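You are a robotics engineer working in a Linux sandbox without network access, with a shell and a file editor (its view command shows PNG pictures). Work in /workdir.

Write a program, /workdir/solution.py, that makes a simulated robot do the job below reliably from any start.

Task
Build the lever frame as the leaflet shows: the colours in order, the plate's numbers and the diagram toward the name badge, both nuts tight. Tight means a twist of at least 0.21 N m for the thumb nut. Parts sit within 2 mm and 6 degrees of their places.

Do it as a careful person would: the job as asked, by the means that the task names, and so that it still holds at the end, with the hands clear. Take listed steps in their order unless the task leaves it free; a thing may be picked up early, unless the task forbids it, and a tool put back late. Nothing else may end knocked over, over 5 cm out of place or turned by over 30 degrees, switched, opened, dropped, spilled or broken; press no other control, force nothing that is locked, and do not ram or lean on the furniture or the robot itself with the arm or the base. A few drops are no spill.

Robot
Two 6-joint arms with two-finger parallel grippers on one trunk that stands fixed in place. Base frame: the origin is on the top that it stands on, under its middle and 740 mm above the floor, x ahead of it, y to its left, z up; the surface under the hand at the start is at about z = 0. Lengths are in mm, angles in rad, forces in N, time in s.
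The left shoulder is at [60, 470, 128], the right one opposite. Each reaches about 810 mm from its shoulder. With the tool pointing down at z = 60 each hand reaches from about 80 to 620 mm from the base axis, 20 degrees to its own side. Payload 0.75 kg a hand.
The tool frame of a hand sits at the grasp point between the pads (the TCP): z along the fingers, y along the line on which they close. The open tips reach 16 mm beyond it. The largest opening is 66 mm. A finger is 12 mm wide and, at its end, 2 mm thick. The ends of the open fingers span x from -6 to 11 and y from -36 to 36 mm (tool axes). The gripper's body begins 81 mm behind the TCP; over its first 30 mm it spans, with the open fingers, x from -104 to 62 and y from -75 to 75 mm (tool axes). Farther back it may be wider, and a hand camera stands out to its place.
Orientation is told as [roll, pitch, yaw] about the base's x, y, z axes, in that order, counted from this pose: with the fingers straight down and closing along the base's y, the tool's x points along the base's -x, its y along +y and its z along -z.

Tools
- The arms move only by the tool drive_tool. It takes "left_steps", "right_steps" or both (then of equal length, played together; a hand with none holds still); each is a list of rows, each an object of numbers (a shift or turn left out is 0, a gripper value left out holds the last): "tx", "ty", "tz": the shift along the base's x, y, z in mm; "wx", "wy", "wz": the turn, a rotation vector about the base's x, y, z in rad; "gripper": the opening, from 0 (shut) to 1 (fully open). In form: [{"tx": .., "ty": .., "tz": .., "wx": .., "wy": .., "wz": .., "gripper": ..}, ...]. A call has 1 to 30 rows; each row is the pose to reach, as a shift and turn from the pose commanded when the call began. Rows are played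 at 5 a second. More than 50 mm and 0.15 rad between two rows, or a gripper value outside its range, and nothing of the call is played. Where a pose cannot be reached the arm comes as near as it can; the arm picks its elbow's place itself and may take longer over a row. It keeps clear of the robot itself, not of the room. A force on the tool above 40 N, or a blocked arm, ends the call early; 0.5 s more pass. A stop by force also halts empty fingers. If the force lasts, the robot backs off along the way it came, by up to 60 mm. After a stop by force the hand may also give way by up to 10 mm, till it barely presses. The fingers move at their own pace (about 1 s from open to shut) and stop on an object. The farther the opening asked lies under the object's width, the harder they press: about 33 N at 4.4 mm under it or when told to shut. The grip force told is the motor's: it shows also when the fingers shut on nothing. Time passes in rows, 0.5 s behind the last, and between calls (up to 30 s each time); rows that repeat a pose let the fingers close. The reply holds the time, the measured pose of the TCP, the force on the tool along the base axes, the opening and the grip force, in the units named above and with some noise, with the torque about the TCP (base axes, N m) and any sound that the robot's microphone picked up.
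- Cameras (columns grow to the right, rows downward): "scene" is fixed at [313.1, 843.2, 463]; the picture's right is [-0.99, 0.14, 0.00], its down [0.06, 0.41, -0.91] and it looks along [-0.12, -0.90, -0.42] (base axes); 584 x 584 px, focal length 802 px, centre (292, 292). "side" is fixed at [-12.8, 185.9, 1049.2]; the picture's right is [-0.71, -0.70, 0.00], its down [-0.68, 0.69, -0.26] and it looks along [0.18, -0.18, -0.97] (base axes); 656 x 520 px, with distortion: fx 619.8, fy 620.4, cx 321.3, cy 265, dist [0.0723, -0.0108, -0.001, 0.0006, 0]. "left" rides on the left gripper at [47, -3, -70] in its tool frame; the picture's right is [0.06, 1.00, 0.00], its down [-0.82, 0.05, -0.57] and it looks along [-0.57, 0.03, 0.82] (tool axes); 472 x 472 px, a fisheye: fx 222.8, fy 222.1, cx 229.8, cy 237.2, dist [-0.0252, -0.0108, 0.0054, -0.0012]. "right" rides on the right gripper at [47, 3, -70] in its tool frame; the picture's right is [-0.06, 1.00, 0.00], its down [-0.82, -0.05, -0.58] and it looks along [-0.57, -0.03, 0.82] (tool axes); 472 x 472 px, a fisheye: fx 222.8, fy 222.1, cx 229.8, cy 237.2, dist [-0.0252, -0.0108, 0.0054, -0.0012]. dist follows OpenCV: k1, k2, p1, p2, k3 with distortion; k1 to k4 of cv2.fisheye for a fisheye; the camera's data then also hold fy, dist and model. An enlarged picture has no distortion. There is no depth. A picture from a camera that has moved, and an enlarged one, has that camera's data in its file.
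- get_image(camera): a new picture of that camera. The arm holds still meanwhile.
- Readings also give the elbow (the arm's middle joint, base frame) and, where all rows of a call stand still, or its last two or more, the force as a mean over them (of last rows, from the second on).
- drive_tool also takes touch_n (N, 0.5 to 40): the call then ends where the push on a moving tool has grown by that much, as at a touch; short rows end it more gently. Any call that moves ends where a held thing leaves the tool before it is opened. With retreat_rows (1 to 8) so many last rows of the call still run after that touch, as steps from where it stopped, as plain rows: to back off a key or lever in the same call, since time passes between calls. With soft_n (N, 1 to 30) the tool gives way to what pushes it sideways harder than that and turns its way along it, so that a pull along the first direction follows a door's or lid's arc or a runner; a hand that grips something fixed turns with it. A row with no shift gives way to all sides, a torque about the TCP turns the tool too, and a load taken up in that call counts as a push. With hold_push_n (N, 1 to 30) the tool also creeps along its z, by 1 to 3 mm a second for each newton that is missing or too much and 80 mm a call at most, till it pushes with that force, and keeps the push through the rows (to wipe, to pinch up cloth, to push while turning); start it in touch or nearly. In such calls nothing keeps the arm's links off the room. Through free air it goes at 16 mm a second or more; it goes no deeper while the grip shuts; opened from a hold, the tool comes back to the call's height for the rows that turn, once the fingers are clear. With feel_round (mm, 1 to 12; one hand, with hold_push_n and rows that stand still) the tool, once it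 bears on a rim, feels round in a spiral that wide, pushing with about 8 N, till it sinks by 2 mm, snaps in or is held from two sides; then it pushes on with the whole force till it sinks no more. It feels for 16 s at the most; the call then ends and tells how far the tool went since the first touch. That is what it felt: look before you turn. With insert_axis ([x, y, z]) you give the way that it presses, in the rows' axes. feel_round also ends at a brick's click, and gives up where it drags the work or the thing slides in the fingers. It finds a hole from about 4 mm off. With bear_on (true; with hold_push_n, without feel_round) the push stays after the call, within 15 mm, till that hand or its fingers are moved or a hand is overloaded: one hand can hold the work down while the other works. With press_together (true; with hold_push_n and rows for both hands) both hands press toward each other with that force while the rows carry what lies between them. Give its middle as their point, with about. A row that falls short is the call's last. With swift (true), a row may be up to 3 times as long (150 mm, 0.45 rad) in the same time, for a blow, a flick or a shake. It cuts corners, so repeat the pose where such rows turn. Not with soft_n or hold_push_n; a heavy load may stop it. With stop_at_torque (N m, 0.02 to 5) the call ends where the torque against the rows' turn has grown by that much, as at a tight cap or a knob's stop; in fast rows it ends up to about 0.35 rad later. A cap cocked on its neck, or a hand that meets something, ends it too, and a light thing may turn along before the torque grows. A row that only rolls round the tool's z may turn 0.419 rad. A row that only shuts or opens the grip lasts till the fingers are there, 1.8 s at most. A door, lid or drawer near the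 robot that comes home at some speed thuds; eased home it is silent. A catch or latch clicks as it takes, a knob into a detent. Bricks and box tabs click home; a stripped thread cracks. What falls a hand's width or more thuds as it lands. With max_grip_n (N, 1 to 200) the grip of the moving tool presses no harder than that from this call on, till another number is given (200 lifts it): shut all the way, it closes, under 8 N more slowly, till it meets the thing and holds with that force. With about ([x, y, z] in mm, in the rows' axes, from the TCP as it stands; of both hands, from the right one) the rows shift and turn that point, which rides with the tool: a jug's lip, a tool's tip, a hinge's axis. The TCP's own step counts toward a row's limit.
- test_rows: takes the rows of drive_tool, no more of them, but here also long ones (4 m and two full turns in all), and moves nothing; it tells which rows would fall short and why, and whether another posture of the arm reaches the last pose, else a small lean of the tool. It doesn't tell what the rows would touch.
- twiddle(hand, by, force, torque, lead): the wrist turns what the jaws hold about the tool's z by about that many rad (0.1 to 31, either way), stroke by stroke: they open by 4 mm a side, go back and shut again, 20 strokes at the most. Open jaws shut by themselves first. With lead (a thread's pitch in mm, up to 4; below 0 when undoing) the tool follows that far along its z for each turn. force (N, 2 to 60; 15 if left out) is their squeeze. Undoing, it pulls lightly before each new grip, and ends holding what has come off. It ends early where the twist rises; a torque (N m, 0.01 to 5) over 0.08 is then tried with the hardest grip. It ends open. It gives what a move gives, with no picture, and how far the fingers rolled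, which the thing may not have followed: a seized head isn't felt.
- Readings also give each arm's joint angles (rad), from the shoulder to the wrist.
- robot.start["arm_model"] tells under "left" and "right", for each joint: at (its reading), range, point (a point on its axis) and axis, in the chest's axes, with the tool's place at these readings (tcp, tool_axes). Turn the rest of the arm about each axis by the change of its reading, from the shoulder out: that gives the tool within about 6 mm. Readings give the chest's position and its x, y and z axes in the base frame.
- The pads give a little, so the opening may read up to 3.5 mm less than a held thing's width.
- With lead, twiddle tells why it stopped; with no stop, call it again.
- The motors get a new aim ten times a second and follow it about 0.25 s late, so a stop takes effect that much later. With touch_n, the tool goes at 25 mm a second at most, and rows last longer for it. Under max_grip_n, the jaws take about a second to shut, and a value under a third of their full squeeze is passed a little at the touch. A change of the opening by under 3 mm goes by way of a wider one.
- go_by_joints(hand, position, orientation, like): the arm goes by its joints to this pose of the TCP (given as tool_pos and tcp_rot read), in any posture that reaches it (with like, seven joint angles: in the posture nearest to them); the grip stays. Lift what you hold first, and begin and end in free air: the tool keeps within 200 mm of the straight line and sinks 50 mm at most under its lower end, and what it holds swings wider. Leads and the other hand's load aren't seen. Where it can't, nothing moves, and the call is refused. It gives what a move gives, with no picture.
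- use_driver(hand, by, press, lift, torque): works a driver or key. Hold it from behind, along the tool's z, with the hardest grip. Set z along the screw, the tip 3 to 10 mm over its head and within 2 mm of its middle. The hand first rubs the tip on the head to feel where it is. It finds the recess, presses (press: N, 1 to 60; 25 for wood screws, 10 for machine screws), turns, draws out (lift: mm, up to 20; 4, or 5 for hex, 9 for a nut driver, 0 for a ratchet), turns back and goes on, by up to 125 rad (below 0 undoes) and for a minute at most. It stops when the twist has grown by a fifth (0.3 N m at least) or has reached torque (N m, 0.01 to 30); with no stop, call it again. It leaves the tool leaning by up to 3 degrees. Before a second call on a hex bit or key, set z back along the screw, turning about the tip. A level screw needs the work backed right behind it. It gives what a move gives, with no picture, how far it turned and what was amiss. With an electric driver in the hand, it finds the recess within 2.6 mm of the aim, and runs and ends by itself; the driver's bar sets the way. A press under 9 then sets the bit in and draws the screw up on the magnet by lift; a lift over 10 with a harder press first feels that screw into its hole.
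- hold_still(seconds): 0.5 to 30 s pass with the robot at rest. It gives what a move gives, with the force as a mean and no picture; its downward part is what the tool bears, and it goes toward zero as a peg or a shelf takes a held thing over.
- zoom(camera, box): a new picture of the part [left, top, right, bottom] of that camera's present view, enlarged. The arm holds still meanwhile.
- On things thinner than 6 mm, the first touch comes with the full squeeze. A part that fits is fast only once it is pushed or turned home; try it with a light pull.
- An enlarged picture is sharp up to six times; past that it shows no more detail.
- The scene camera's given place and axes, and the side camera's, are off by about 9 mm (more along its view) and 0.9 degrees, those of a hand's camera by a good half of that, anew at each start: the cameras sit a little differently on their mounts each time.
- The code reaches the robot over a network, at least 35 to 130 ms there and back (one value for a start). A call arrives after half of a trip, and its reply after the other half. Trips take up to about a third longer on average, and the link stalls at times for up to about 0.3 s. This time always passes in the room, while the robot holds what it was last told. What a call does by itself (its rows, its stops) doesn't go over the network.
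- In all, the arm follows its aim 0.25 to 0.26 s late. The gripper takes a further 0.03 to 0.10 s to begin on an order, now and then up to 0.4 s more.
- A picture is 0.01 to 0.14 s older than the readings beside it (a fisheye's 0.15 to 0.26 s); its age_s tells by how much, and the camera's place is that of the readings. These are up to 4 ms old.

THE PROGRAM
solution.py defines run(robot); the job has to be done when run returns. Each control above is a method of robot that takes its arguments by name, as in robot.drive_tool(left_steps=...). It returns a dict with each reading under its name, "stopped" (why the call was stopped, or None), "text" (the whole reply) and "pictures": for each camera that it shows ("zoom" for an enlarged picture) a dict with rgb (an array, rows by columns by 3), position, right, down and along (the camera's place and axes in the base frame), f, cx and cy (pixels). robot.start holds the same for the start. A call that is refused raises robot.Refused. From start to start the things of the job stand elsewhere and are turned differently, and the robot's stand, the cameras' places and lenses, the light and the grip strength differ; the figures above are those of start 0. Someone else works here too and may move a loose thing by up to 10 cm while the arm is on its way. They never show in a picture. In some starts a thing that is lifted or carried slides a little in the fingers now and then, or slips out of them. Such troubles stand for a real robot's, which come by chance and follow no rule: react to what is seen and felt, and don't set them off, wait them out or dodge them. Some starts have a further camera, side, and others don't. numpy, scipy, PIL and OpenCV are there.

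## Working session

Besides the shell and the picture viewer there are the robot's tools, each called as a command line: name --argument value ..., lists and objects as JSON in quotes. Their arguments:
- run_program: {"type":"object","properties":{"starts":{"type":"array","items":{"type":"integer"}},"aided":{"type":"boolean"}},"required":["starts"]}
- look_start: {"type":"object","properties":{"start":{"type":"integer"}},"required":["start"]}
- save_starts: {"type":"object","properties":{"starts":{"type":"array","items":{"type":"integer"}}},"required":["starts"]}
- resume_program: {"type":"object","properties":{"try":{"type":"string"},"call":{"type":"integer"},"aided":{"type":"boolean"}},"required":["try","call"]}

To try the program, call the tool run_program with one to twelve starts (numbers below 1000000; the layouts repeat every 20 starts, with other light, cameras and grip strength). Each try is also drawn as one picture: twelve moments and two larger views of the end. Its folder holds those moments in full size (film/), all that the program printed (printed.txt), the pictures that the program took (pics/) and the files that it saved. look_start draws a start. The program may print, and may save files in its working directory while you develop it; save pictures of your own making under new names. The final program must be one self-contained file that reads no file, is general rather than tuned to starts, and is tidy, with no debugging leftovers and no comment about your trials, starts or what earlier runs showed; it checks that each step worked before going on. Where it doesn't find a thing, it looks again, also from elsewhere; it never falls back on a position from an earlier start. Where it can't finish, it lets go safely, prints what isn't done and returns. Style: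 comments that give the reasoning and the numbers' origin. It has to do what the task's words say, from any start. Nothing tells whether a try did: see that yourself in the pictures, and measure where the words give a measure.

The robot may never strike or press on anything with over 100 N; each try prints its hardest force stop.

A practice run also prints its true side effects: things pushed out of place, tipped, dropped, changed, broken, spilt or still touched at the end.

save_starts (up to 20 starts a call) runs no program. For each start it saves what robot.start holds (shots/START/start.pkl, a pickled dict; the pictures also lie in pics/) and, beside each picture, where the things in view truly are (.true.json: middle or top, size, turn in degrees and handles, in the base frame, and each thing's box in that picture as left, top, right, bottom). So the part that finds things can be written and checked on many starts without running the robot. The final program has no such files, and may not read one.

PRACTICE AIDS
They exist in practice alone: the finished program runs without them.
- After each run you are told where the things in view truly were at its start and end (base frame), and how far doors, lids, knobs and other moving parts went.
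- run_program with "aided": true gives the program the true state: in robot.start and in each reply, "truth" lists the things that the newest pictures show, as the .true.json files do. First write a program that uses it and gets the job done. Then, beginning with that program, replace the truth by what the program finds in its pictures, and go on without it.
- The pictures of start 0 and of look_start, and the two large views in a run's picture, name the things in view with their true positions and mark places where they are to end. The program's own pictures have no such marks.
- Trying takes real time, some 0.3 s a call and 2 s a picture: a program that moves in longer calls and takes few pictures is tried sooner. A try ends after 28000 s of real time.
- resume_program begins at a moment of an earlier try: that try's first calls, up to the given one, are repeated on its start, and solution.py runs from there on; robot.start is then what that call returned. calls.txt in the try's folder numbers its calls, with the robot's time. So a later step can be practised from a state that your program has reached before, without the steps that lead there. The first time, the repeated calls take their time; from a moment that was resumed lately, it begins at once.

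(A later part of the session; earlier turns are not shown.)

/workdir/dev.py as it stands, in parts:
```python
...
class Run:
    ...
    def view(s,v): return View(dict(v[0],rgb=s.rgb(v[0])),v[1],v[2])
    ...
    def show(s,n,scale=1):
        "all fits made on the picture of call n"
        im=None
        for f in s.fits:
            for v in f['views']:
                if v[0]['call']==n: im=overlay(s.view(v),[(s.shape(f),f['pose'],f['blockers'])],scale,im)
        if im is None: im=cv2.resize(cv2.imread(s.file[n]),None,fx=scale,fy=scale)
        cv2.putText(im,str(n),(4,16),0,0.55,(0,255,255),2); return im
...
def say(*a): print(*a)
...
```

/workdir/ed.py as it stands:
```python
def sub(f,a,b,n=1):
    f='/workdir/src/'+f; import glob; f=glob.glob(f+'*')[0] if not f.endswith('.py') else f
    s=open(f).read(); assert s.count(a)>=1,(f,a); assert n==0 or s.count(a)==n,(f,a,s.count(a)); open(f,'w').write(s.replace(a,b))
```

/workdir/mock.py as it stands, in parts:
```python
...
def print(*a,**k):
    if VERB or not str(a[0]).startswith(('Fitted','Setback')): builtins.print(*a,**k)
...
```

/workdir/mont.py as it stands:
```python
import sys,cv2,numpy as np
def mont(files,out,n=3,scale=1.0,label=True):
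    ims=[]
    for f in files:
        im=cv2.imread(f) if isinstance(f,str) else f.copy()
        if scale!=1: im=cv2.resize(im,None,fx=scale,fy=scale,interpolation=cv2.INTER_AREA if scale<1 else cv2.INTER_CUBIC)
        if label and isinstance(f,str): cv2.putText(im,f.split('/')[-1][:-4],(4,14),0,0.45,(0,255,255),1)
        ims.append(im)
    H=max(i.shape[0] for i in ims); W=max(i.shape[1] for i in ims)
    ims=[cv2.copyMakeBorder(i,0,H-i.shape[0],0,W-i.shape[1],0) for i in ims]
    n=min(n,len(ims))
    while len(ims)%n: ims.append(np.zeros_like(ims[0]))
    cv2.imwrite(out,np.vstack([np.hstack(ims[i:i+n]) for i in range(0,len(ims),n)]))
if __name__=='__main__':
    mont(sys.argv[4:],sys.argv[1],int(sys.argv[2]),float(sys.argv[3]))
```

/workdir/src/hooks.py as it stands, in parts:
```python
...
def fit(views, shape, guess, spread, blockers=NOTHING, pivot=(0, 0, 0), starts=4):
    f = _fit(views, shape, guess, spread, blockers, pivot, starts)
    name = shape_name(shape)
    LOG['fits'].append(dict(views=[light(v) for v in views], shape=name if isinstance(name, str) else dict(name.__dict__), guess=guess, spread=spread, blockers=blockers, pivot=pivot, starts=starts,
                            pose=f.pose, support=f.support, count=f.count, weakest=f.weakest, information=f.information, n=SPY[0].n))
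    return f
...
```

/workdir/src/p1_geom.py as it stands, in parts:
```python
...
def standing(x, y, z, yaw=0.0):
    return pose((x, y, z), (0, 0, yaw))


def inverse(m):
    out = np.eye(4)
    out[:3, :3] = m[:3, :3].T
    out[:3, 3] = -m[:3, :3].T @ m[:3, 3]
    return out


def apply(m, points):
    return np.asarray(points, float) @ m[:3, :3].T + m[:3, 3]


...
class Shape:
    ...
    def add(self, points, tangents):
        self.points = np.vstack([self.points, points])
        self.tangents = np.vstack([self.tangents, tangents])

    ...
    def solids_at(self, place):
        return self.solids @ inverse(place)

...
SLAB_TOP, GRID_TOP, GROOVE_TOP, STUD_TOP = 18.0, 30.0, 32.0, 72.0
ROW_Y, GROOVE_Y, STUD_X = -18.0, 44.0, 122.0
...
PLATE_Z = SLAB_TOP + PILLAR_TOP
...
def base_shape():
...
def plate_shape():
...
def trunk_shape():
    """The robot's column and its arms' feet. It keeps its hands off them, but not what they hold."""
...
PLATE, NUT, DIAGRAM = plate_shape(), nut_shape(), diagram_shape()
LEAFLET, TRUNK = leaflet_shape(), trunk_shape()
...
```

```bash
cd /workdir; cat dev.py ff.py lg.sh ov.sh; ls runs | tail -30; for r in 50 52 54; do grep -n -A32 "STEP set_plate" runs/038_start$r/say.txt | grep -E "PAST|SLIDE|over|TROUBLE|STEP|gap" | cut -c1-150 | head -24; echo; done
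```

```text
import sys,pickle,json,time,glob,os
import numpy as np, cv2
for f in sorted(glob.glob('/workdir/src/p[0-9]*.py')): exec(open(f).read())
from mont import mont
np.set_printoptions(precision=2,suppress=True,linewidth=170)
def xyzw(m): return np.r_[m[:3,3],np.degrees(turn_of(m))]
def overlay(view,items,scale=1,im=None):
    if im is None: im=cv2.resize(view.lens['rgb'][:,:,::-1],None,fx=scale,fy=scale,interpolation=cv2.INTER_CUBIC)
    for shape,place,bl in items:
        o=Outline(view,shape,place,bl)
        if not len(o.pixels): continue
        d=view.edge_offsets(o.pixels,o.normals,2)
        for u,n,e,w in zip(o.pixels,o.normals,d,o.weights):
            if w<0.05: continue
            p=(u+0.5)*scale-0.5; t=np.array([-n[1],n[0]])*1.2*scale**.5
            cv2.line(im,tuple(np.round((p-t)*16).astype(int)),tuple(np.round((p+t)*16).astype(int)),(0,255,0) if abs(e)<0.7 else (0,0,255),1,cv2.LINE_AA,4)
    return im
def truth(s):
    th={}
    for c in ['scene','side','left','right']:
        p=f'/workdir/shots/{s%20}/pics/000_{c}.true.json'
        if os.path.exists(p):
            for t in json.load(open(p))['things']: th[t['name']]=t
    return th
class Run:
    def __init__(s,name):
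        s.dir=glob.glob(f'/workdir/runs/{name}')[0]; s.log=pickle.load(open(s.dir+'/log.pkl','rb')); s.__dict__.update(s.log); s.start=int(s.dir.split('start')[-1])
        files=sorted(glob.glob(s.dir+'/pics/*.png'),key=lambda f:int(os.path.basename(f).split('_')[0]))
        calls=s.log.get('pics') or [int(l.split()[0]) for l in open(s.dir+'/calls.txt') if l.split()[-1] in('zoom','get_image')]
        s.file=dict(zip(calls[::-1],files[::-1]))
    def rgb(s,lens): return cv2.imread(s.file[lens['call']])[:,:,::-1].copy()
    def view(s,v): return View(dict(v[0],rgb=s.rgb(v[0])),v[1],v[2])
    def shape(s,f):
        if isinstance(f['shape'],str): return globals()[f['shape']]
        x=Shape(1); x.__dict__.update(f['shape']); return x
    def show(s,n,scale=1):
        "all fits made on the picture of call n"
        im=None
        for f in s.fits:
            for v in f['views']:
                if v[0]['call']==n: im=overlay(s.view(v),[(s.shape(f),f['pose'],f['blockers'])],scale,im)
        if im is None: im=cv2.resize(cv2.imread(s.file[n]),None,fx=scale,fy=scale)
        cv2.putText(im,str(n),(4,16),0,0.55,(0,255,255),2); return im
    def true(s,n=None):
        "newest truth of each thing up to call n"
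        out={}
        for k,tr in s.truth:
            if n is not None and k>n: break
            for t in tr: out[t['name']]=t
        return out
def mkarm(fr):
    a=object.__new__(Arm); a.__dict__.update(fr[3]); return a

def say(*a): print(*a)
def thaw(o, seen):
    if isinstance(o, tuple) and o and isinstance(o[0], str) and o[0][:1] == '@':
        if o[0] == '@spy': return None
        if o[0] == '@tuple': return tuple(thaw(o[1], seen))
        if o[0] == '@shape': return globals()[o[1]]
        if o[2] not in seen:
            seen[o[2]] = x = object.__new__(globals()[o[1]]); x.__dict__.update(thaw(o[3], seen))
        return seen[o[2]]
    if isinstance(o, dict): return {k: thaw(v, seen) for k, v in o.items()}
    if isinstance(o, list): return [thaw(v, seen) for v in o]
    return o
def loadjob(run,name='fail'): return thaw(pickle.load(open(glob.glob(f'/workdir/runs/{run}')[0]+f'/ck_{name}.pkl','rb'))[1],{})
"""ff.py RUN side from to: every drive of one hand, with force"""
from dev import *
r=Run(sys.argv[1]); s=sys.argv[2]; a,b=int(sys.argv[3]),int(sys.argv[4]); mv={m['n']:m for m in r.moves if m['side']==s}
for n,name,k,o in r.replies:
    if a<=n<=b and name=='drive_tool' and (n in mv or k or o['stopped']):
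        m=mv.get(n); print(n,np.round(o[s+'_tool_pos']),np.degrees(o[s+'_tcp_rot']).round(),o[s+'_finger_gap'],'F',np.round(o[s+'_ft_force']),f"true {m['tool'][:3,3].round()} off {m['off'][:3].round(1)}" if m else '',(o['stopped'] or '')[:30])
#!/bin/bash
# lg.sh RUN from to : log lines between these calls
f=runs/$1/say.txt; [ -f $f ] || f=runs/$1/printed.txt
awk -v a=$2 -v b=$3 '/^\[[0-9]+ /{n=substr($1,2)+0; if(n>=a&&n<=b) print}' $f | sed 's/(the readings are from after the stop)//; s/; the commanded pose is now the measured one//; s/array//' | cut -c1-${W:-200}
#!/bin/bash
# ov.sh RUN [from to]: drops and troubles
awk -v a=${2:-0} -v b=${3:-99999} '/^\[[0-9]+ /{n=substr($1,2)+0; if(n>=a&&n<=b) print}' runs/$1/say.txt | grep "DROP\|TROUBLE\|FAKE\|FOUND" | sed "s/(the readings are from after the stop)//; s/; the commanded pose is now the measured one//; s/array//; s/, 'base', .*//; s/\.0//g; s/\.,/,/g; s/'//g; s/the force on the tool passed its limit at//" | cut -c1-${W:-175}
034_start32
034_start33
034_start34
034_start35
035_start36
035_start37
035_start38
035_start39
035_start40
035_start41
035_start42
035_start44
035_start45
035_start46
035_start47
035_start48
036_start42
037_start47
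038_start50
038_start51
038_start52
038_start53
038_start54
038_start55
038_start56
038_start57
038_start58
038_start59
038_start60
038_start61
152:[266 382s] STEP set_plate plate
155-[272 392s] gap 49.7 [-0. -0.2 -0.4 -0.5 0.2 -0.2]
160-[283 406s] over [ 0. -0.3 141.9 0.1 0.1 0.1]
162-[285 409s] PAST 139.0 0 [ -0.2 0.8 132.8 -0.1 0.1 0.3] -5.9
164-[290 414s] SLIDE [ 0.4 -1.2 119.9 -0.2 -0.1 0.2] 120.4
166-[295 419s] SLIDE [ -0.2 -1.3 105.8 -0.2 0.2 0.3] 106.3
168-[298 422s] SLIDE [ 1.5 -2.2 91.1 -0.5 0.3 0.1] 91.9
170-[302 426s] SLIDE [ 2.1 -1.1 83.5 -0.1 0. -0. ] 83.6
173-[308 432s] over [-0.3 -0.4 74.1 0.1 0.1 0.2]
175-[310 434s] PAST 72.0 0 [ 0.2 -1.2 65.5 -0. 0.3 0.1] -5.8
177-[312 437s] PAST 57.5 0 [-0.3 -1.2 58. 0. 0.2 0.3] 0.9
179-[314 441s] PAST 57.5 1.5 [-0.4 -1.3 55.2 -0.2 1.2 0.3] 0.5
181-[316 447s] PAST 57.5 2.5 [-0.4 0.4 54.3 -0. -0.1 0.3] -3.1
184-[320 451s] STEP set_nut nut

151:[245 346s] STEP set_plate plate
154-[251 356s] gap 49.4 [-0.6 -0.7 0.2 -0.4 0. -0.3]
159-[261 368s] over [ 0.1 0.4 142.6 0.2 -0.1 -0. ]
161-[263 370s] PAST 139.0 0 [ 0.3 0.2 131.8 0.2 -0.2 -0. ] -6.6
163-[265 372s] SLIDE [ 0.3 -1.2 118.7 0.1 0.4 0. ] 119.6
165-[270 377s] SLIDE [ -1. 0.4 107.2 0.2 0.2 0.1] 107.7
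167-[274 381s] SLIDE [-0.4 -0.4 94.6 0. 0.1 0.2] 94.8
169-[276 383s] SLIDE [-0.4 -0.2 86.4 -0. 0.2 0.1] 86.9
172-[281 387s] over [ 0. -0.3 75.1 0.1 0.1 -0.2]
174-[283 389s] PAST 72.0 0 [-0.3 0.2 67.3 0.5 0.2 -0.1] -4.1
176-[285 392s] PAST 57.5 0 [-0.9 0.6 55.4 0.5 0.2 0.1] -1.3
178-[287 396s] PAST 57.5 1.5 [-0. -0.6 55.6 0.2 0.2 0. ] -1.3
180-[289 402s] PAST 57.5 2.5 [-0.7 -0. 55.5 0.3 0.2 0.2] -1.4
182-[292 411s] PAST 57.5 3.5 [-0.7 0.2 54.7 0.4 -0.5 -0.1] -1.6
226:[340 498s] STEP set_plate plate
230-[350 515s] gap 49.9 [-1.2 -0.7 -1.5 0.2 -0.1 -0.4]
233-[353 516s] PAST 57.5 0 [-0.4 -0.6 52.7 0.2 0.1 0.2] -4.5
236-[357 520s] STEP set_nut nut
239-[365 531s] gap 26.8 [-0.7 0. -0.9 -0. -0. 0.1]
245-[381 557s] gap 26.9 [-1.5 -0.9 -2.5 0.6 -0.6 -0.3]
249-[389 567s] over [-0.3 0.1 75.4 -0.3 -0.3 -8. ]
251-[391 569s] PAST 72.0 0 [-0.4 0.2 66.5 -0.3 0.6 -8.4] -5.3

152:[251 364s] STEP set_plate plate
155-[257 375s] gap 49.4 [-0.3 0.4 0.4 -0.9 0.6 -0.3]
160-[269 391s] over [ -0.4 -0.2 141.9 -0.1 0.2 -0.1]
162-[271 393s] PAST 139.0 0 [ 1.1 -1.3 132.2 -0. -0.3 0.3] -6.2
164-[274 396s] SLIDE [ 2.6 -1.3 119.4 -0.2 -0.4 0.3] 120.5
166-[277 399s] SLIDE [ 2.4 -1.1 109. -0.1 2.1 0.3] 114.0
168-[280 402s] SLIDE [ 2.7 -2.4 95.7 -0.5 -0.7 0.3] 97.6
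170-[284 407s] SLIDE [ 2.6 -0.4 83.1 -0.2 -0.6 0.4] 84.6
173-[296 418s] over [ 1.1 -0.7 74.2 -0.1 -0.2 0.1]
175-[298 420s] PAST 72.0 0 [ 0.2 0.1 66.5 -0.1 0.4 0.1] -4.5
177-[300 423s] PAST 57.5 0 [ 0.2 0.1 53.1 0.2 0.1 0.2] -4.1
180-[304 427s] STEP set_nut nut
183-[312 439s] gap 27.7 [-0.2 -0.2 -0.3 -0.2 0. -0.2]
```

```bash
cd /workdir; for r in 50 51 52 53 54 55 56 57 58 59 60 61; do echo "== $r"; grep -E "PAST 57.5|CONFIRM plate|sight plate" runs/038_start$r/say.txt | awk '/sight plate/{s=$0; next} /PAST/{ if (s!="") print; s=""; next} {print}' | cut -c1-110 | head -8; done; python3 ff.py 038_start52 right 283 294
```

```text
== 50
[312 437s] PAST 57.5 0 [-0.3 -1.2 58. 0. 0.2 0.3] 0.9
[314 441s] PAST 57.5 1.5 [-0.4 -1.3 55.2 -0.2 1.2 0.3] 0.5
[316 447s] PAST 57.5 2.5 [-0.4 0.4 54.3 -0. -0.1 0.3] -3.1
[320 451s] CONFIRM plate 0.8 [-0.7 0.6 0.1 -0.4 0.2 0. ] 0.7
== 51
[366 531s] PAST 57.5 0 [-1.1 -0.9 57. -0.1 0.8 0.1] 1.4
[368 536s] PAST 57.5 1.5 [-0.8 -0.1 56.7 0.2 0.5 -0. ] 0.4
[370 542s] PAST 57.5 2.5 [-0.1 0.2 57.1 0.4 0.9 -0.1] 2.0
[373 551s] PAST 57.5 3.5 [-0.9 -0.4 56.5 0.2 0.1 0.1] -0.6
[410 628s] PAST 57.5 0 [-0.9 -0.2 52.7 -0. 0. 0.1] -4.7
[414 632s] CONFIRM plate 0.83 [-1.1 0.4 -0.4 -0. 0.1 0.1] -0.2
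== 52
[285 392s] PAST 57.5 0 [-0.9 0.6 55.4 0.5 0.2 0.1] -1.3
[287 396s] PAST 57.5 1.5 [-0. -0.6 55.6 0.2 0.2 0. ] -1.3
[289 402s] PAST 57.5 2.5 [-0.7 -0. 55.5 0.3 0.2 0.2] -1.4
[292 411s] PAST 57.5 3.5 [-0.7 0.2 54.7 0.4 -0.5 -0.1] -1.6
[353 516s] PAST 57.5 0 [-0.4 -0.6 52.7 0.2 0.1 0.2] -4.5
[357 520s] CONFIRM plate 0.78 [-0.2 -0.1 0. -0.4 -0. 0. ] 0.2
== 53
[306 408s] PAST 57.5 0 [-0.7 1.3 57.5 0.2 0.1 0. ] 0.2
[308 412s] PAST 57.5 1.5 [-0.8 0.9 56.1 0.1 0.1 -0. ] -1.1
[310 418s] PAST 57.5 2.5 [-1.2 0.6 55.1 0.1 -1.1 -0. ] 0.3
[313 427s] PAST 57.5 3.5 [-1. 0.3 55.3 -0.1 -1.3 0.1] 0.8
[346 491s] PAST 57.5 0 [ 0.4 0.2 53.1 0.1 0.2 0. ] -4.0
[350 495s] CONFIRM plate 0.84 [ 0.1 0.6 -0.2 -0.2 0.1 -0. ] 0.2
== 54
[300 423s] PAST 57.5 0 [ 0.2 0.1 53.1 0.2 0.1 0.2] -4.1
[304 427s] CONFIRM plate 0.82 [ 0.1 0.4 -0.9 0.1 0.4 0.1] 0.0
== 55
[322 444s] PAST 57.5 0 [-1.3 -0.6 57.7 0.3 -0. 0.3] 0.4
[324 449s] PAST 57.5 1.5 [-0.8 0.1 55.5 0.2 0.7 0.1] -0.4
[326 454s] PAST 57.5 2.5 [-1. 0.7 55.8 0.3 -0.2 -0. ] -1.1
[329 463s] PAST 57.5 3.5 [-1.2 0.6 54.2 0.1 -1.2 -0.1] -0.4
[365 520s] PAST 57.5 0 [ 1.1 -0.2 53.5 0.1 0.2 0.1] -3.5
[369 523s] CONFIRM plate 0.87 [0.7 0. 0. 0.1 0.2 0. ] 0.4
== 56
[305 418s] PAST 57.5 0 [-0.1 0.4 55.1 -0.1 0.4 0.2] -1.4
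[307 422s] PAST 57.5 1.5 [-0.4 0.3 54.8 -0.1 0.3 0.1] -1.8
[309 428s] PAST 57.5 2.5 [ 0.4 0. 54.8 -0.1 -0.4 -0.3] -1.9
[312 437s] PAST 57.5 3.5 [-0.1 -0. 54.6 -0.1 -0.2 0.3] -2.3
[344 492s] PAST 57.5 0 [-0.3 -0.1 53.3 -0.2 0.2 0.3] -3.6
[348 496s] CONFIRM plate 0.81 [-0.9 0.4 -0.1 -0.2 0.2 0.2] 0.4
== 57
[300 404s] PAST 57.5 0 [-1. 0.6 57.2 -0.3 0.8 0.1] 1.7
[302 409s] PAST 57.5 1.5 [-1.2 0.5 57. -0.2 0.3 0.1] 0.3
[304 415s] PAST 57.5 2.5 [-0.8 0.5 56.6 -0.4 0.1 0.1] -0.4
[307 423s] PAST 57.5 3.5 [-1.2 0.8 56.1 0. -0.3 -0. ] -0.7
[337 475s] PAST 57.5 0 [-0.6 -0.9 53. -0.3 -0. 0.1] -4.4
[341 480s] CONFIRM plate 0.77 [-0.5 -0.5 -0. -0.2 0.2 -0. ] 0.5
== 58
[294 405s] PAST 57.5 0 [-0.8 -0. 56.1 0.2 0.7 0. ] 0.3
[296 410s] PAST 57.5 1.5 [ 0.7 -0.2 56.2 0.3 0.3 0.2] -0.5
[298 416s] PAST 57.5 2.5 [ 0.4 -0.4 55.5 0.3 -0.2 0.3] -1.4
[301 425s] PAST 57.5 3.5 [ 0.7 0.3 55.1 0.1 -0.4 0. ] -1.5
[336 479s] PAST 57.5 0 [ 0.5 -0. 52.9 0.1 0.1 -0. ] -4.3
[340 484s] CONFIRM plate 0.83 [-0.1 0.6 -0.4 -0.3 0.1 -0.1] 0.0
== 59
[434 607s] PAST 57.5 0 [-0.7 -0.1 56.2 -0.2 1.5 0. ] 2.2
[436 612s] PAST 57.5 1.5 [-0.2 0.3 53.6 -0.2 0.4 0. ] -2.9
[440 616s] CONFIRM plate 0.83 [-0.6 0.3 0.1 -0.3 0.1 -0.1] 0.5
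== 60
[312 427s] PAST 57.5 0 [-1.1 -0.4 54.3 0.1 -0.3 0.1] -2.4
[314 432s] PAST 57.5 1.5 [-1. 0.5 54.3 0.2 -0.3 0.2] -2.5
[316 438s] PAST 57.5 2.5 [-0.8 0.5 53.9 0.1 -0.5 0.1] -2.3
[319 447s] PAST 57.5 3.5 [-0.1 0.6 54.1 0.1 -0.4 0.2] -2.4
[348 502s] PAST 57.5 0 [-0.4 0.3 53.3 -0.1 0.2 0.2] -3.8
[352 506s] CONFIRM plate 0.79 [-0.6 1.1 -0.3 -0.3 0.1 0. ] 0.1
== 61
[303 428s] PAST 57.5 0 [-0.5 -0.3 55.1 0.2 -1.1 0.1] 0.2
[305 433s] PAST 57.5 1.5 [-0.8 -0.3 55.4 0.1 -0.5 0.1] -0.8
[307 438s] PAST 57.5 2.5 [ 0.3 -0.3 56.9 0.5 0.3 -0.2] 0.3
[310 448s] PAST 57.5 3.5 [-0.3 0.1 55. -0.3 -1.1 0.3] 0.3
[349 541s] PAST 57.5 0 [ 0.6 0.5 53.1 0.1 -0.1 0.2] -4.1
[353 545s] CONFIRM plate 0.76 [-0.3 1. -0.5 -0.3 -0.1 0.1] -0.1
284 [290.  -4.  68.] [  2.  -0. 101.] 49.4 F [1. 2. 9.] true [295.  -0.  66.] off [-0.1  0.8  5.3] 
286 [289.  -6.  68.] [  2.  -1. 101.] 49.4 F [-2. -0.  6.] true [294.  -1.  66.] off [-1.  -0.2  5.2] 
288 [289.  -5.  68.] [  2.  -1. 101.] 49.4 F [ 3.  6. -1.] true [294.  -1.  66.] off [-0.6  0.3  5.2] 
291 [289.  -5.  68.] [  2.  -1. 101.] 49.4 F [ 4.  6. -2.] true [294.  -0.  66.] off [-0.6  0.7  5.1] 
293 [289.  -5.  68.] [  2.  -1. 101.] 61.4 F [ 1.  2. -1.]  
```

```bash
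cd /workdir; for d in runs/03[3-5]_start*; do echo "== $d $(grep -E "PAST 57.5|CONFIRM plate|sight plate" $d/say.txt | awk '/sight plate/{s=$0; next} /PAST/{ if (s!="") printf "%s ", $NF; s=""; next}')"; done
```

```text
== runs/033_start12 -4.1 
== runs/033_start13 7.0 7.7 10.1 10.0 29.7 28.5 21.8 11.7 21.2 26.6 21.1 14.3 8.4 17.6 18.4 16.8 13.6 18.8 19.0 22.4 9.7 10.2 8.7 8.0 
== runs/033_start14 
== runs/033_start15 
== runs/033_start16 
== runs/033_start17 -0.3 -3.4 
== runs/033_start18 3.4 2.6 1.3 1.9 6.6 6.0 5.8 5.2 -0.7 0.5 1.0 2.0 -1.1 -0.6 0.5 1.0 1.7 1.5 2.0 2.5 2.2 2.5 2.2 1.8 
== runs/033_start19 1.5 2.3 -0.1 -1.6 -4.7 
== runs/033_start20 
== runs/033_start21 -0.3 -0.7 -1.4 1.3 -4.5 
== runs/033_start22 -3.0 
== runs/033_start23 -2.9 
== runs/034_start24 0.2 -4.2 
== runs/034_start25 -1.9 -1.2 -1.4 -2.1 -4.5 
== runs/034_start26 
== runs/034_start27 -1.0 -3.1 
== runs/034_start28 -1.7 -1.1 -0.8 -2.6 
== runs/034_start29 0.8 1.0 0.9 1.9 -3.3 
== runs/034_start30 
== runs/034_start31 
== runs/034_start32 
== runs/034_start33 -2.2 -1.8 -2.0 -1.0 -4.7 
== runs/034_start34 
== runs/034_start35 1.7 1.3 1.2 1.3 -3.3 
== runs/035_start36 
== runs/035_start37 -0.8 -0.8 -0.3 -0.0 -3.8 
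== runs/035_start38 -4.6 
== runs/035_start39 -4.5 
== runs/035_start40 
== runs/035_start41 -4.6 
== runs/035_start42 
== runs/035_start44 -5.0 
== runs/035_start45 
== runs/035_start46 
== runs/035_start47 
== runs/035_start48 -3.8 
```

```bash
cd /workdir; cat > ta.py <<'E'
from dev import *
import re
for s in range(50,62):
    r=Run(f'038_start{s}'); out=[]
    L=open(r.dir+'/say.txt').read().splitlines(); last=''
    for l in L:
        if 'sight ' in l: last=l
        if 'PAST 57.5' in l and 'sight plate' in last:
            n=int(l.split()[0][1:]); v=[float(x) for x in re.findall(r'-?\d+\.?\d*',l.split('[')[2])]
            m=[m for m in r.moves if m['n']<=n][-1]
            f=[f for f in r.fits if f['shape']=='BASE' and f['n']<=n][-1]
            t=inverse(f['pose'])@m['tool']
            out.append(f"({t[0,3]:.0f},{t[2,3]:.1f} tilt {np.degrees(t[0,2]):.1f}|pl {v[2]:.1f} off {m['off'][2]:.1f})")
    print(s,' '.join(out))
E
python3 ta.py
```

```text
50 (56,69.9 tilt -0.6|pl 58.0 off 8.0) (56,66.1 tilt -0.7|pl 55.2 off 4.1) (56,66.3 tilt 0.1|pl 54.3 off 4.4)
51 (55,65.9 tilt -0.6|pl 57.0 off 6.1) (55,65.9 tilt -0.4|pl 56.7 off 6.2) (56,66.2 tilt -0.7|pl 57.1 off 6.5) (55,66.1 tilt -0.2|pl 56.5 off 6.3) (93,62.5 tilt -0.6|pl 52.7 off 2.8)
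52 (55,66.3 tilt -0.6|pl 55.4 off 5.3) (55,66.2 tilt -0.7|pl 55.6 off 5.2) (55,66.2 tilt -0.8|pl 55.5 off 5.2) (55,66.3 tilt -1.1|pl 54.7 off 5.1) (93,64.0 tilt -0.4|pl 52.7 off 2.4)
53 (52,66.9 tilt -1.1|pl 57.5 off 7.3) (52,65.4 tilt -1.3|pl 56.1 off 6.0) (52,65.6 tilt -1.7|pl 55.1 off 6.2) (53,65.9 tilt -3.1|pl 55.3 off 6.4) (-94,62.4 tilt -0.1|pl 53.1 off 3.0)
54 (54,61.7 tilt 3.0|pl 53.1 off 2.7)
55 (55,68.0 tilt -0.5|pl 57.7 off 7.5) (55,65.3 tilt -0.9|pl 55.5 off 4.8) (55,66.5 tilt -0.5|pl 55.8 off 5.9) (55,65.6 tilt -1.1|pl 54.2 off 5.0) (94,65.4 tilt -0.7|pl 53.5 off 2.8)
56 (56,66.0 tilt -0.3|pl 55.1 off 4.7) (56,65.9 tilt -0.3|pl 54.8 off 4.7) (57,66.3 tilt 0.0|pl 54.8 off 5.0) (56,66.2 tilt -0.6|pl 54.6 off 4.9) (95,63.5 tilt 0.0|pl 53.3 off 3.1)
57 (54,65.8 tilt -0.2|pl 57.2 off 6.2) (54,65.9 tilt 0.4|pl 57.0 off 6.7) (54,65.9 tilt 0.2|pl 56.6 off 6.7) (54,66.0 tilt 0.0|pl 56.1 off 6.8) (95,62.6 tilt -0.3|pl 53.0 off 2.8)
58 (54,65.7 tilt -0.8|pl 56.1 off 5.1) (56,66.3 tilt -0.4|pl 56.2 off 5.9) (56,66.2 tilt -0.4|pl 55.5 off 5.8) (56,65.8 tilt -1.1|pl 55.1 off 5.3) (95,62.0 tilt -0.1|pl 52.9 off 2.6)
59 (58,66.2 tilt -13.4|pl 56.2 off 4.5) (58,64.9 tilt -12.5|pl 53.6 off 3.4)
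60 (55,65.7 tilt -1.3|pl 54.3 off 4.7) (55,65.5 tilt -1.9|pl 54.3 off 4.2) (56,65.6 tilt -2.4|pl 53.9 off 4.4) (56,65.5 tilt -3.2|pl 54.1 off 4.2) (95,62.6 tilt 0.1|pl 53.3 off 2.9)
61 (54,66.1 tilt -0.6|pl 55.1 off 6.2) (54,65.9 tilt -1.8|pl 55.4 off 6.1) (55,66.3 tilt -2.8|pl 56.9 off 6.4) (55,66.0 tilt -2.8|pl 55.0 off 6.4) (-95,63.2 tilt 0.1|pl 53.1 off 2.7)
```

```bash
cd /workdir; for r in 50 51 52 53 54 55 56 57 58 59 60 61; do echo "== $r $(grep -E "sight plate" runs/038_start$r/say.txt | sed 's/.*\[ *\(.*\)\].*/\1/' | awk '{printf "%s ", $5}' | cut -c1-100)"; done; W=150 ./lg.sh 038_start53 405 470
```

```text
== 50 -0.1 -0. -0. -0.1 -0.1 0. -0.1 -0. 0. -0.3 0.8 -0.3 
== 51 -0. -0.1 -0. -0. -0. -0. 0. -0.1 -0.1 0.5 -0.1 0.1 -0.2 0. -0.2 
== 52 0.1 -0.1 -0.1 0.1 -0.1 -0. 0. -0.1 -0.1 -0. -0.1 -0.2 -1. 0. -0.2 
== 53 -0. -0. -0. -0.1 -0.1 0. -0.1 0. -0.3 -0.3 -0. -1.7 -1.5 0.1 0. 
== 54 -0.1 -0.1 -0.1 0. 2.5 0.1 -0.1 -0. 0.4 -0.1 
== 55 0. -0. -0.1 -0. -0.1 -0.1 -0. 0. 0. -0.8 0.3 -0.5 -1.6 0.2 -0.2 
== 56 0.1 -0. -0. -0. -0.1 -0.1 0.1 -0.2 0.1 -0.1 -0.4 -0.4 0.4 -0.2 
== 57 -0.1 -0. -0. -0.1 -0.1 -0. -0. 0. -0. 0. 0.7 -0.1 0.3 0.1 -0.3 -0.6 -0. -0.1 
== 58 0.2 -0. -0.1 -0. -0.1 -0. 0. -0. 0.1 0.2 -0.1 -0.5 -0.8 0.2 -0. 
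== 59 -12.8 -0.2 -0.1 0.1 -0.1 -0. -0.2 0. 1.1 -0.1 
== 60 -1.2 -0. -0.1 0. -0.1 -0. -0.1 0. -0.1 -0.5 -0.6 -0.8 -0.5 0.2 -0. 
== 61 0. -0.1 -0.1 -0.2 -0.1 -0.1 -0. 0. -1.1 -0.7 -0.1 -1.4 0.1 0.2 
[406 592s]  s 0.04 27.3 [-0.9 -0.8 -0. 0. 0.2 -0.3]
[408 598s]  s 0.05 27.3 [-0.7 -0.7 -0.2 0. 0.2 -0.4]
[410 604s]  s 0.04 27.4 [-1.4 -0.7 -0.2 0. 0.1 -0.2]
[412 610s]  s 0.02 27.4 [-1.6 -0.7 -0. 0. 0.2 -0. ]
[414 616s]  s 0.03 27.4 [-1.2 -0.9 -0.1 0. 0.1 -0.4]
[416 622s]  s 0.03 27.5 [-1.1 -0.7 -0.1 -0.1 0.2 -0.5]
[418 627s]  s 0.02 27.7 [-1.1 -0.9 -0.1 -0.1 0.2 -0.3]
[423 632s]  base 0.87 66 [-3.7 -0.2 0.5 0.1 -0.3 -0.2]
[423 632s] CONFIRM nut 0.8 [ 4.2 0.3 -1.3 0.3 0.4 -7.1] -1.2
[424 634s] checkpoint trouble423
[424 634s] TROUBLE the nut does not sit in its place ('thought', ([276., 158., 65., 0., -0., -98.]), 'true', [], 'base', [])
[429 642s] STEP set_nut nut
[429 642s]  way 15 1
[433 645s]  base 0.84 77 [ 0.3 0.4 1.1 -0. 0.2 0.2]
[433 645s]  wide 0.41 0.68
[433 645s] CONFIRM nut 0.68 [ 4.3 0.7 -0.9 -1. 3.6 -7.3] 0.1
[434 646s] checkpoint trouble433
[434 646s] TROUBLE the nut does not sit in its place ('thought', ([277., 157., 65., 2., 4., -98.]), 'true', [], 'base', [])
[439 654s] STEP set_nut nut
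[439 654s]  way 15 1
[443 657s]  base 0.89 69 [-0.6 -0.5 -0.7 0.1 -0. -0. ]
[443 657s]  wide 0.38 0.69
[443 657s] CONFIRM nut 0.69 [ 3.9 0.6 -1.2 -1.4 4. -7.3] -0.1
[444 658s] checkpoint trouble443
[444 658s] TROUBLE the nut does not sit in its place ('thought', ([276., 158., 63., 2., 4., -99.]), 'true', [], 'base', [])
[448 664s] STEP set_nut nut
[448 664s]  way 15 1
[452 667s]  base 0.85 71 [ 0.1 -0.1 -0.4 -0. 0.1 -0. ]
[452 667s]  wide 0.4 0.83
[452 667s] CONFIRM nut 0.83 [ 4.2 0.6 1.3 -0.3 -0. -7. ] 1.3
[453 669s] checkpoint trouble452
[453 669s] TROUBLE the nut does not sit in its place ('thought', ([276., 158., 64., -0., 0., -98.]), 'true', [], 'base', [])
[457 675s] STEP set_nut nut
[457 675s]  way 15 1
[461 678s]  base 0.84 75 [-0.2 0.3 0.2 -0. 0. 0.1]
[461 678s]  wide 0.45 0.74
[461 678s] CONFIRM nut 0.74 [ 4.4 0.4 -1.7 -3. 2.5 -8.2] -0.7
[462 680s] checkpoint trouble461
[462 680s] TROUBLE the nut does not sit in its place ('thought', ([276., 158., 63., -0., 4., -99.]), 'true', [], 'base', [])
[466 686s] STEP set_nut nut
[466 686s]  way 15 1
[470 689s]  base 0.88 72 [ 0.3 -0.1 -0.3 -0. 0. -0. ]
[470 689s] CONFIRM nut 0.67 [ 3.3 0.7 2.3 0.2 2.9 -6.9] 3.0
```

```bash
cd /workdir; cat > ta.py <<'E'
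from dev import *
r=Run('038_start53')
ns=[n for n in sorted(r.file) if 395<=n<=433]; print(ns)
mont([r.show(n,1) for n in ns[:6]],'v/a.png',3,1)
E
python3 ta.py; W=150 ./lg.sh 038_start53 345 404
```

```text
[395, 396, 422, 423, 432, 433]
[346 491s] sight plate 0.83 [-0.1 -0. 0. -0.1 0. -0. ] 49.9
[346 491s] PAST 57.5 0 [ 0.4 0.2 53.1 0.1 0.2 0. ] -4.0
[350 495s]  base 0.87 288 [ 0.4 -0.2 1.1 -0. 0.2 0.1]
[350 495s] CONFIRM plate 0.84 [ 0.1 0.6 -0.2 -0.2 0.1 -0. ] 0.2
[350 495s] STEP set_nut nut
[352 495s]  way 15 1
[353 500s]  way 15 1
[355 503s] check nut 0.87 [ 0.1 -0.7 0.7 0.1 -0.1 -0. ]
[359 508s] gap 26.8 [-0.2 0.1 -0.6 0.4 0.4 -0. ]
[362 510s]  way 15 2
[364 515s] sight nut 0.82 [ 0.4 -0.5 0.5 1.1 0.1 -7. ] 26.8
[369 522s]  way 15 2
[370 526s]  way 15 2
[372 532s] check nut 0.8 [-3. -0.3 0.3 0.1 0.1 -6.6]
[375 537s] gap 29.2 [ 0.1 -0.1 0.6 0. 0.4 -0.1]
[377 539s]  way 15 2
[381 550s] sight nut 0.74 [-0.2 0.7 0.1 0. 1.3 0. ] 29.2
[382 550s]  base 0.75 103 [-0. -0.1 -1.4 -0.1 -0. -0.1]
[389 558s] over [ 0.3 -0. 75. -0.2 0.2 -30.2]
[391 560s] sight nut 0.62 [ 0.2 -0.4 0.5 0.4 -3. -1.3] 29.1
[391 560s] PAST 72.0 0 [ -0.8 -0.8 69. -0.2 -3.3 -31.5] -2.2
[393 566s] sight nut 0.69 [ 0.5 0.6 -0. 0.1 0.8 1.2] 29.0
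[393 566s] PAST 72.0 2.5 [ 0.1 -0.2 66.3 0.3 0.9 -30.6] -5.4
[396 567s]  base 0.84 67 [-0.1 -0.3 0.7 0.1 -0. 0. ]
[396 567s] CONFIRM nut 0.86 [ 0.2 0.2 0.6 0.1 -0.1 -0.7] 0.6
[400 575s]  s 0.03 27.3 [-2. -0.9 -1.7 -0.1 0.1 -0.6]
[402 581s]  s 0.05 27.4 [-1.6 -0.7 -1. -0.2 0.1 -0.5]
[404 587s]  s 0.04 27.3 [-1.2 -0.8 -0.2 -0.1 0.2 -0.2]
```

View /workdir/v/a.png

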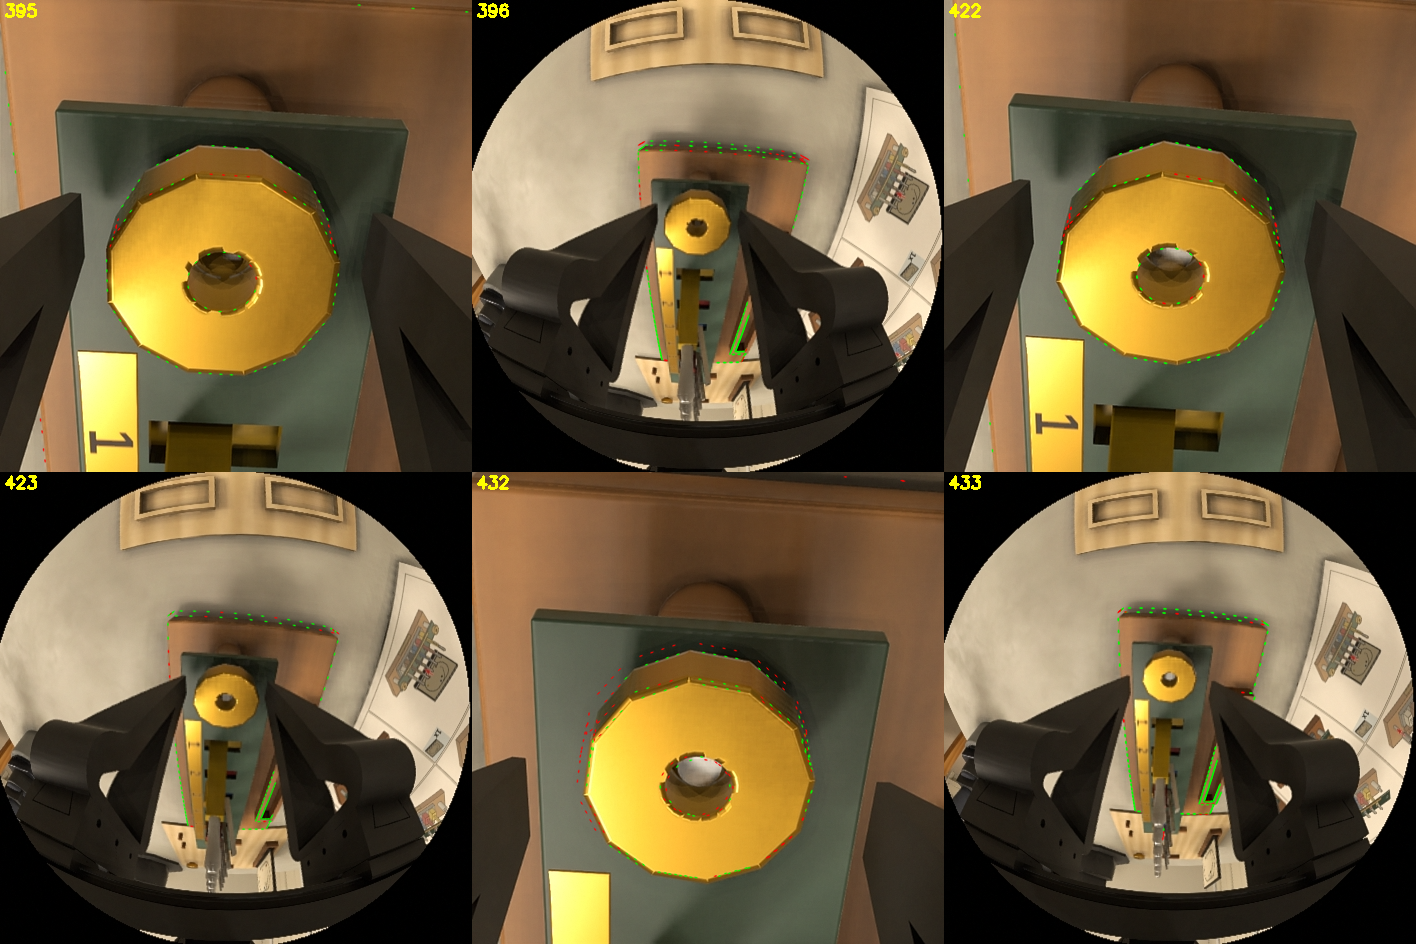

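```bash
cd /workdir; cp -r src src_old10; cat > e.py <<'E'
from ed import sub
sub('p1', '''def leaflet_shape():''', '''def frame_shape():
    """The base with the plate in its place."""
    s, plate, seat = base_shape(), plate_shape(), standing(0, ROW_Y, PLATE_Z)
    s.add(apply(seat, plate.points), plate.tangents)
    s.solids = np.concatenate([s.solids, plate.solids_at(seat)])
    return s


def leaflet_shape():''')
sub('p1', '''LEAFLET, TRUNK = leaflet_shape(), trunk_shape()''', '''FRAME, LEAFLET, TRUNK = frame_shape(), leaflet_shape(), trunk_shape()''')
E
python3 e.py; cat > ta.py <<'E'
from dev import *
import re
for s in sys.argv[1:]:
    r=Run(f'038_start{s}')
    L=open(r.dir+'/say.txt').read().splitlines()
    n0=[int(l.split()[0][1:]) for l in L if 'CONFIRM plate' in l][-1]
    fs=[f for f in r.fits if f['n']>n0]
    rows=[]
    for i,f in enumerate(fs):
        if f['shape']=='BASE' and f['spread'][0]==1.5 and len(rows)<14:
            views=[r.view(v) for v in f['views']]
            pl=PLATE.solids_at(f['guess']@standing(0,ROW_Y,PLATE_Z))
            b=f['blockers']; keep=[k for k in range(len(b)) if np.abs(b[k]-pl[0]).max()>3]
            assert len(keep)==len(b)-1,(len(keep),len(b))
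            g=fit(views,FRAME,f['guess'],f['spread'],b[keep],f['pivot'])
            nx=[h for h in fs[i+1:i+4] if h['shape']=='NUT' and h['n']==f['n']]
            side=np.sign(f['pivot'][0]); st=np.array([side*STUD_X,ROW_Y,STUD_TOP])
            d=apply(inverse(f['pose'])@g.pose,st)-st
            t=''
            if nx: t=f"nut old {(apply(inverse(f['pose']),nx[-1]['pose'][:3,3])-st)[:2].round(1)} new {(apply(inverse(g.pose),nx[-1]['pose'][:3,3])-st)[:2].round(1)}"
            rows.append(f"{s} {f['n']} x{f['pivot'][0]:.0f} {f['support']:.2f}->{g.support:.2f} n{g.shown:.0f} d {d.round(1)} {t}")
    print('\n'.join(rows))
E
python3 ta.py 53 50 55 2>&1 | cut -c1-130
```

```text
53 382 x-110 0.75->0.70 n243 d [-0.1  0.3  0.6] 
53 396 x-122 0.84->0.72 n180 d [0.  0.9 0.3] nut old [0.2 0.2] new [ 0.1 -0.7]
53 423 x-122 0.87->0.74 n177 d [4.4 0.8 0.5] nut old [4.4 0.3] new [ 0.  -0.4]
53 433 x-118 0.84->0.67 n200 d [ 3.7  1.5 -0.7] nut old [4.3 0.7] new [ 0.7 -0.7]
53 443 x-118 0.89->0.76 n200 d [ 4.5  1.2 -0.6] nut old [3.9 0.6] new [-0.5 -0.5]
53 452 x-118 0.85->0.75 n197 d [ 4.2  1.1 -0.9] nut old [4.2 0.6] new [-0.  -0.5]
53 461 x-118 0.84->0.77 n201 d [ 4.3  1.2 -1.1] nut old [4.4 0.4] new [ 0.  -0.7]
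53 470 x-118 0.88->0.76 n196 d [ 4.   1.1 -1. ] nut old [3.5 0.5] new [-0.5 -0.6]
53 479 x-119 0.87->0.76 n202 d [ 4.7  1.2 -0.8] nut old [4.3 0.5] new [-0.4 -0.6]
53 488 x-118 0.80->0.76 n203 d [ 4.2  0.7 -0.4] nut old [ 3.9 -0.2] new [-0.4 -0.8]
50 348 x-111 0.77->0.67 n230 d [-0.4  0.3  0.3] 
50 360 x-122 0.83->0.72 n208 d [-0.1  0.5 -0.7] nut old [-0.2  0.1] new [-0.1 -0.4]
50 385 x-122 0.80->0.73 n200 d [-0.   0.7 -0.9] nut old [-0.  0.] new [-0.  -0.7]
50 411 x-122 0.83->0.75 n196 d [-0.   0.7 -0.9] nut old [-0.1  0.1] new [-0.1 -0.6]
50 436 x-122 0.86->0.75 n193 d [-0.   0.5 -0.8] nut old [-0.2 -0. ] new [-0.1 -0.5]
50 462 x-122 0.88->0.75 n196 d [ 0.   0.4 -0.8] nut old [-0.1 -0. ] new [-0.2 -0.4]
50 490 x-122 0.82->0.73 n186 d [-0.2  0.5 -0.7] nut old [-0.2  0.1] new [-0.1 -0.4]
50 497 x-122 0.80->0.72 n193 d [-0.1  0.5 -0.6] nut old [-0.2  0.1] new [-0.1 -0.4]
50 512 x-122 0.82->0.72 n210 d [ 0.3  0.6 -0.6] nut old [-0.3 -0.1] new [-0.5 -0.7]
50 528 x109 0.80->0.67 n270 d [-0.4  0.6 -0.6] 
50 544 x121 0.85->0.70 n195 d [-0.1  0.9  0.5] nut old [-0.1  0.4] new [ 0.  -0.5]
50 569 x122 0.88->0.67 n193 d [-0.3  1.1  0.7] nut old [0.1 0.2] new [ 0.5 -0.8]
50 599 x122 0.84->0.72 n188 d [-0.2  0.9  0.5] nut old [0.1 0.2] new [ 0.3 -0.7]
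50 624 x122 0.76->0.64 n188 d [-0.   0.9  0.6] nut old [0.2 0.2] new [ 0.2 -0.7]
55 404 x-111 0.78->0.73 n218 d [ 0.7 -0.1  0.6] 
55 410 x-122 0.85->0.78 n198 d [ 0.2 -0.4  0.9] nut old [-0.2 -0.2] new [-0.4  0.2]
55 439 x-122 0.81->0.75 n204 d [ 0.5 -0.4  0.2] nut old [ 0.2 -0.2] new [-0.3  0.1]
55 464 x-122 0.85->0.79 n192 d [ 0.4 -0.6  0.7] nut old [-0.  -0.3] new [-0.3  0.2]
55 491 x-122 0.71->0.72 n184 d [ 0.4 -0.6  0.6] nut old [ 0.  -0.3] new [-0.3  0.3]
55 518 x-122 0.86->0.77 n196 d [ 0.3 -0.5  0.5] nut old [-0.1 -0.2] new [-0.3  0.2]
55 544 x-122 0.83->0.78 n190 d [ 0.3 -0.6  0.7] nut old [-0.  -0.3] new [-0.3  0.3]
55 563 x-122 0.75->0.73 n185 d [ 0.4 -0.2  0.1] nut old [ 0.1 -0.4] new [-0.3 -0.2]
55 572 x-122 0.84->0.79 n211 d [ 0.3  0.6 -0.3] nut old [-0.   0.5] new [-0.2 -0.2]
55 587 x110 0.82->0.75 n232 d [ 0.5 -0.4 -0.3] 
55 601 x122 0.87->0.80 n190 d [ 0.8 -0.3 -0.4] nut old [ 0.2 -0. ] new [-0.6  0.2]
55 634 x122 0.86->0.75 n202 d [ 0.3  0.2 -0.9] nut old [0.2 0.1] new [-0.  -0.1]
55 659 x122 0.82->0.76 n192 d [ 0.8 -0.1 -0.2] nut old [0.3 0. ] new [-0.5  0.1]
55 689 x122 0.88->0.78 n199 d [ 0.9 -0.3 -0.5] nut old [ 0.3 -0.1] new [-0.5  0.2]
```

```bash
cd /workdir; sed -i 's/^            nx=\[h for/            g=fit(views,BASE,g.pose,np.array(f["spread"])\/3,b,f["pivot"],starts=1)\n            nx=[h for/' ta.py; python3 ta.py 53 50 2>&1 | cut -c1-130
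```

```text
53 382 x-110 0.75->0.76 n103 d [-0.1  0.   0.2] 
53 396 x-122 0.84->0.84 n66 d [0.  0.2 0.3] nut old [0.2 0.2] new [ 0.2 -0. ]
53 423 x-122 0.87->0.84 n64 d [4.  0.5 0.5] nut old [4.4 0.3] new [ 0.4 -0.1]
53 433 x-118 0.84->0.63 n85 d [ 5.   0.9 -0.7] nut old [4.3 0.7] new [-0.7 -0.2]
53 443 x-118 0.89->0.84 n76 d [ 4.3  0.5 -0.2] nut old [3.9 0.6] new [-0.3  0.2]
53 452 x-118 0.85->0.80 n79 d [ 4.2  0.6 -0.6] nut old [4.2 0.6] new [-0.   0.1]
53 461 x-118 0.84->0.80 n82 d [ 4.3  0.7 -0.9] nut old [4.4 0.4] new [ 0.1 -0.2]
53 470 x-118 0.88->0.82 n81 d [ 4.   0.4 -0.6] nut old [3.5 0.5] new [-0.4  0.1]
53 479 x-119 0.87->0.81 n81 d [ 4.5  0.7 -0.6] nut old [4.3 0.5] new [-0.2 -0.2]
53 488 x-118 0.80->0.80 n84 d [ 4.3  0.2 -0.3] nut old [ 3.9 -0.2] new [-0.4 -0.3]
50 348 x-111 0.77->0.76 n93 d [-0.1  0.   0.1] 
50 360 x-122 0.83->0.83 n88 d [-0.1 -0.  -0.4] nut old [-0.2  0.1] new [-0.1  0.1]
50 385 x-122 0.80->0.79 n86 d [-0.1  0.  -0.4] nut old [-0.  0.] new [0. 0.]
50 411 x-122 0.83->0.82 n87 d [-0.1 -0.  -0.4] nut old [-0.1  0.1] new [-0.   0.1]
50 436 x-122 0.86->0.86 n86 d [-0.1 -0.  -0.3] nut old [-0.2 -0. ] new [-0.1  0. ]
50 462 x-122 0.88->0.86 n87 d [-0.1 -0.1 -0.3] nut old [-0.1 -0. ] new [-0.1  0.1]
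50 490 x-122 0.82->0.81 n84 d [-0.1 -0.  -0.4] nut old [-0.2  0.1] new [-0.2  0.1]
50 497 x-122 0.80->0.79 n84 d [-0.1 -0.  -0.3] nut old [-0.2  0.1] new [-0.1  0.1]
50 512 x-122 0.82->0.80 n113 d [ 0.1  0.  -0.2] nut old [-0.3 -0.1] new [-0.4 -0.1]
50 528 x109 0.80->0.79 n132 d [-0.3  0.  -0.6] 
50 544 x121 0.85->0.84 n86 d [-0.1  0.3  0.4] nut old [-0.1  0.4] new [-0.   0.1]
50 569 x122 0.88->0.88 n83 d [-0.   0.5  0.6] nut old [0.1 0.2] new [ 0.1 -0.2]
50 599 x122 0.84->0.85 n83 d [-0.1  0.3  0.5] nut old [0.1 0.2] new [ 0.2 -0. ]
50 624 x122 0.76->0.74 n85 d [-0.   0.4  0.6] nut old [0.2 0.2] new [ 0.2 -0.2]
```

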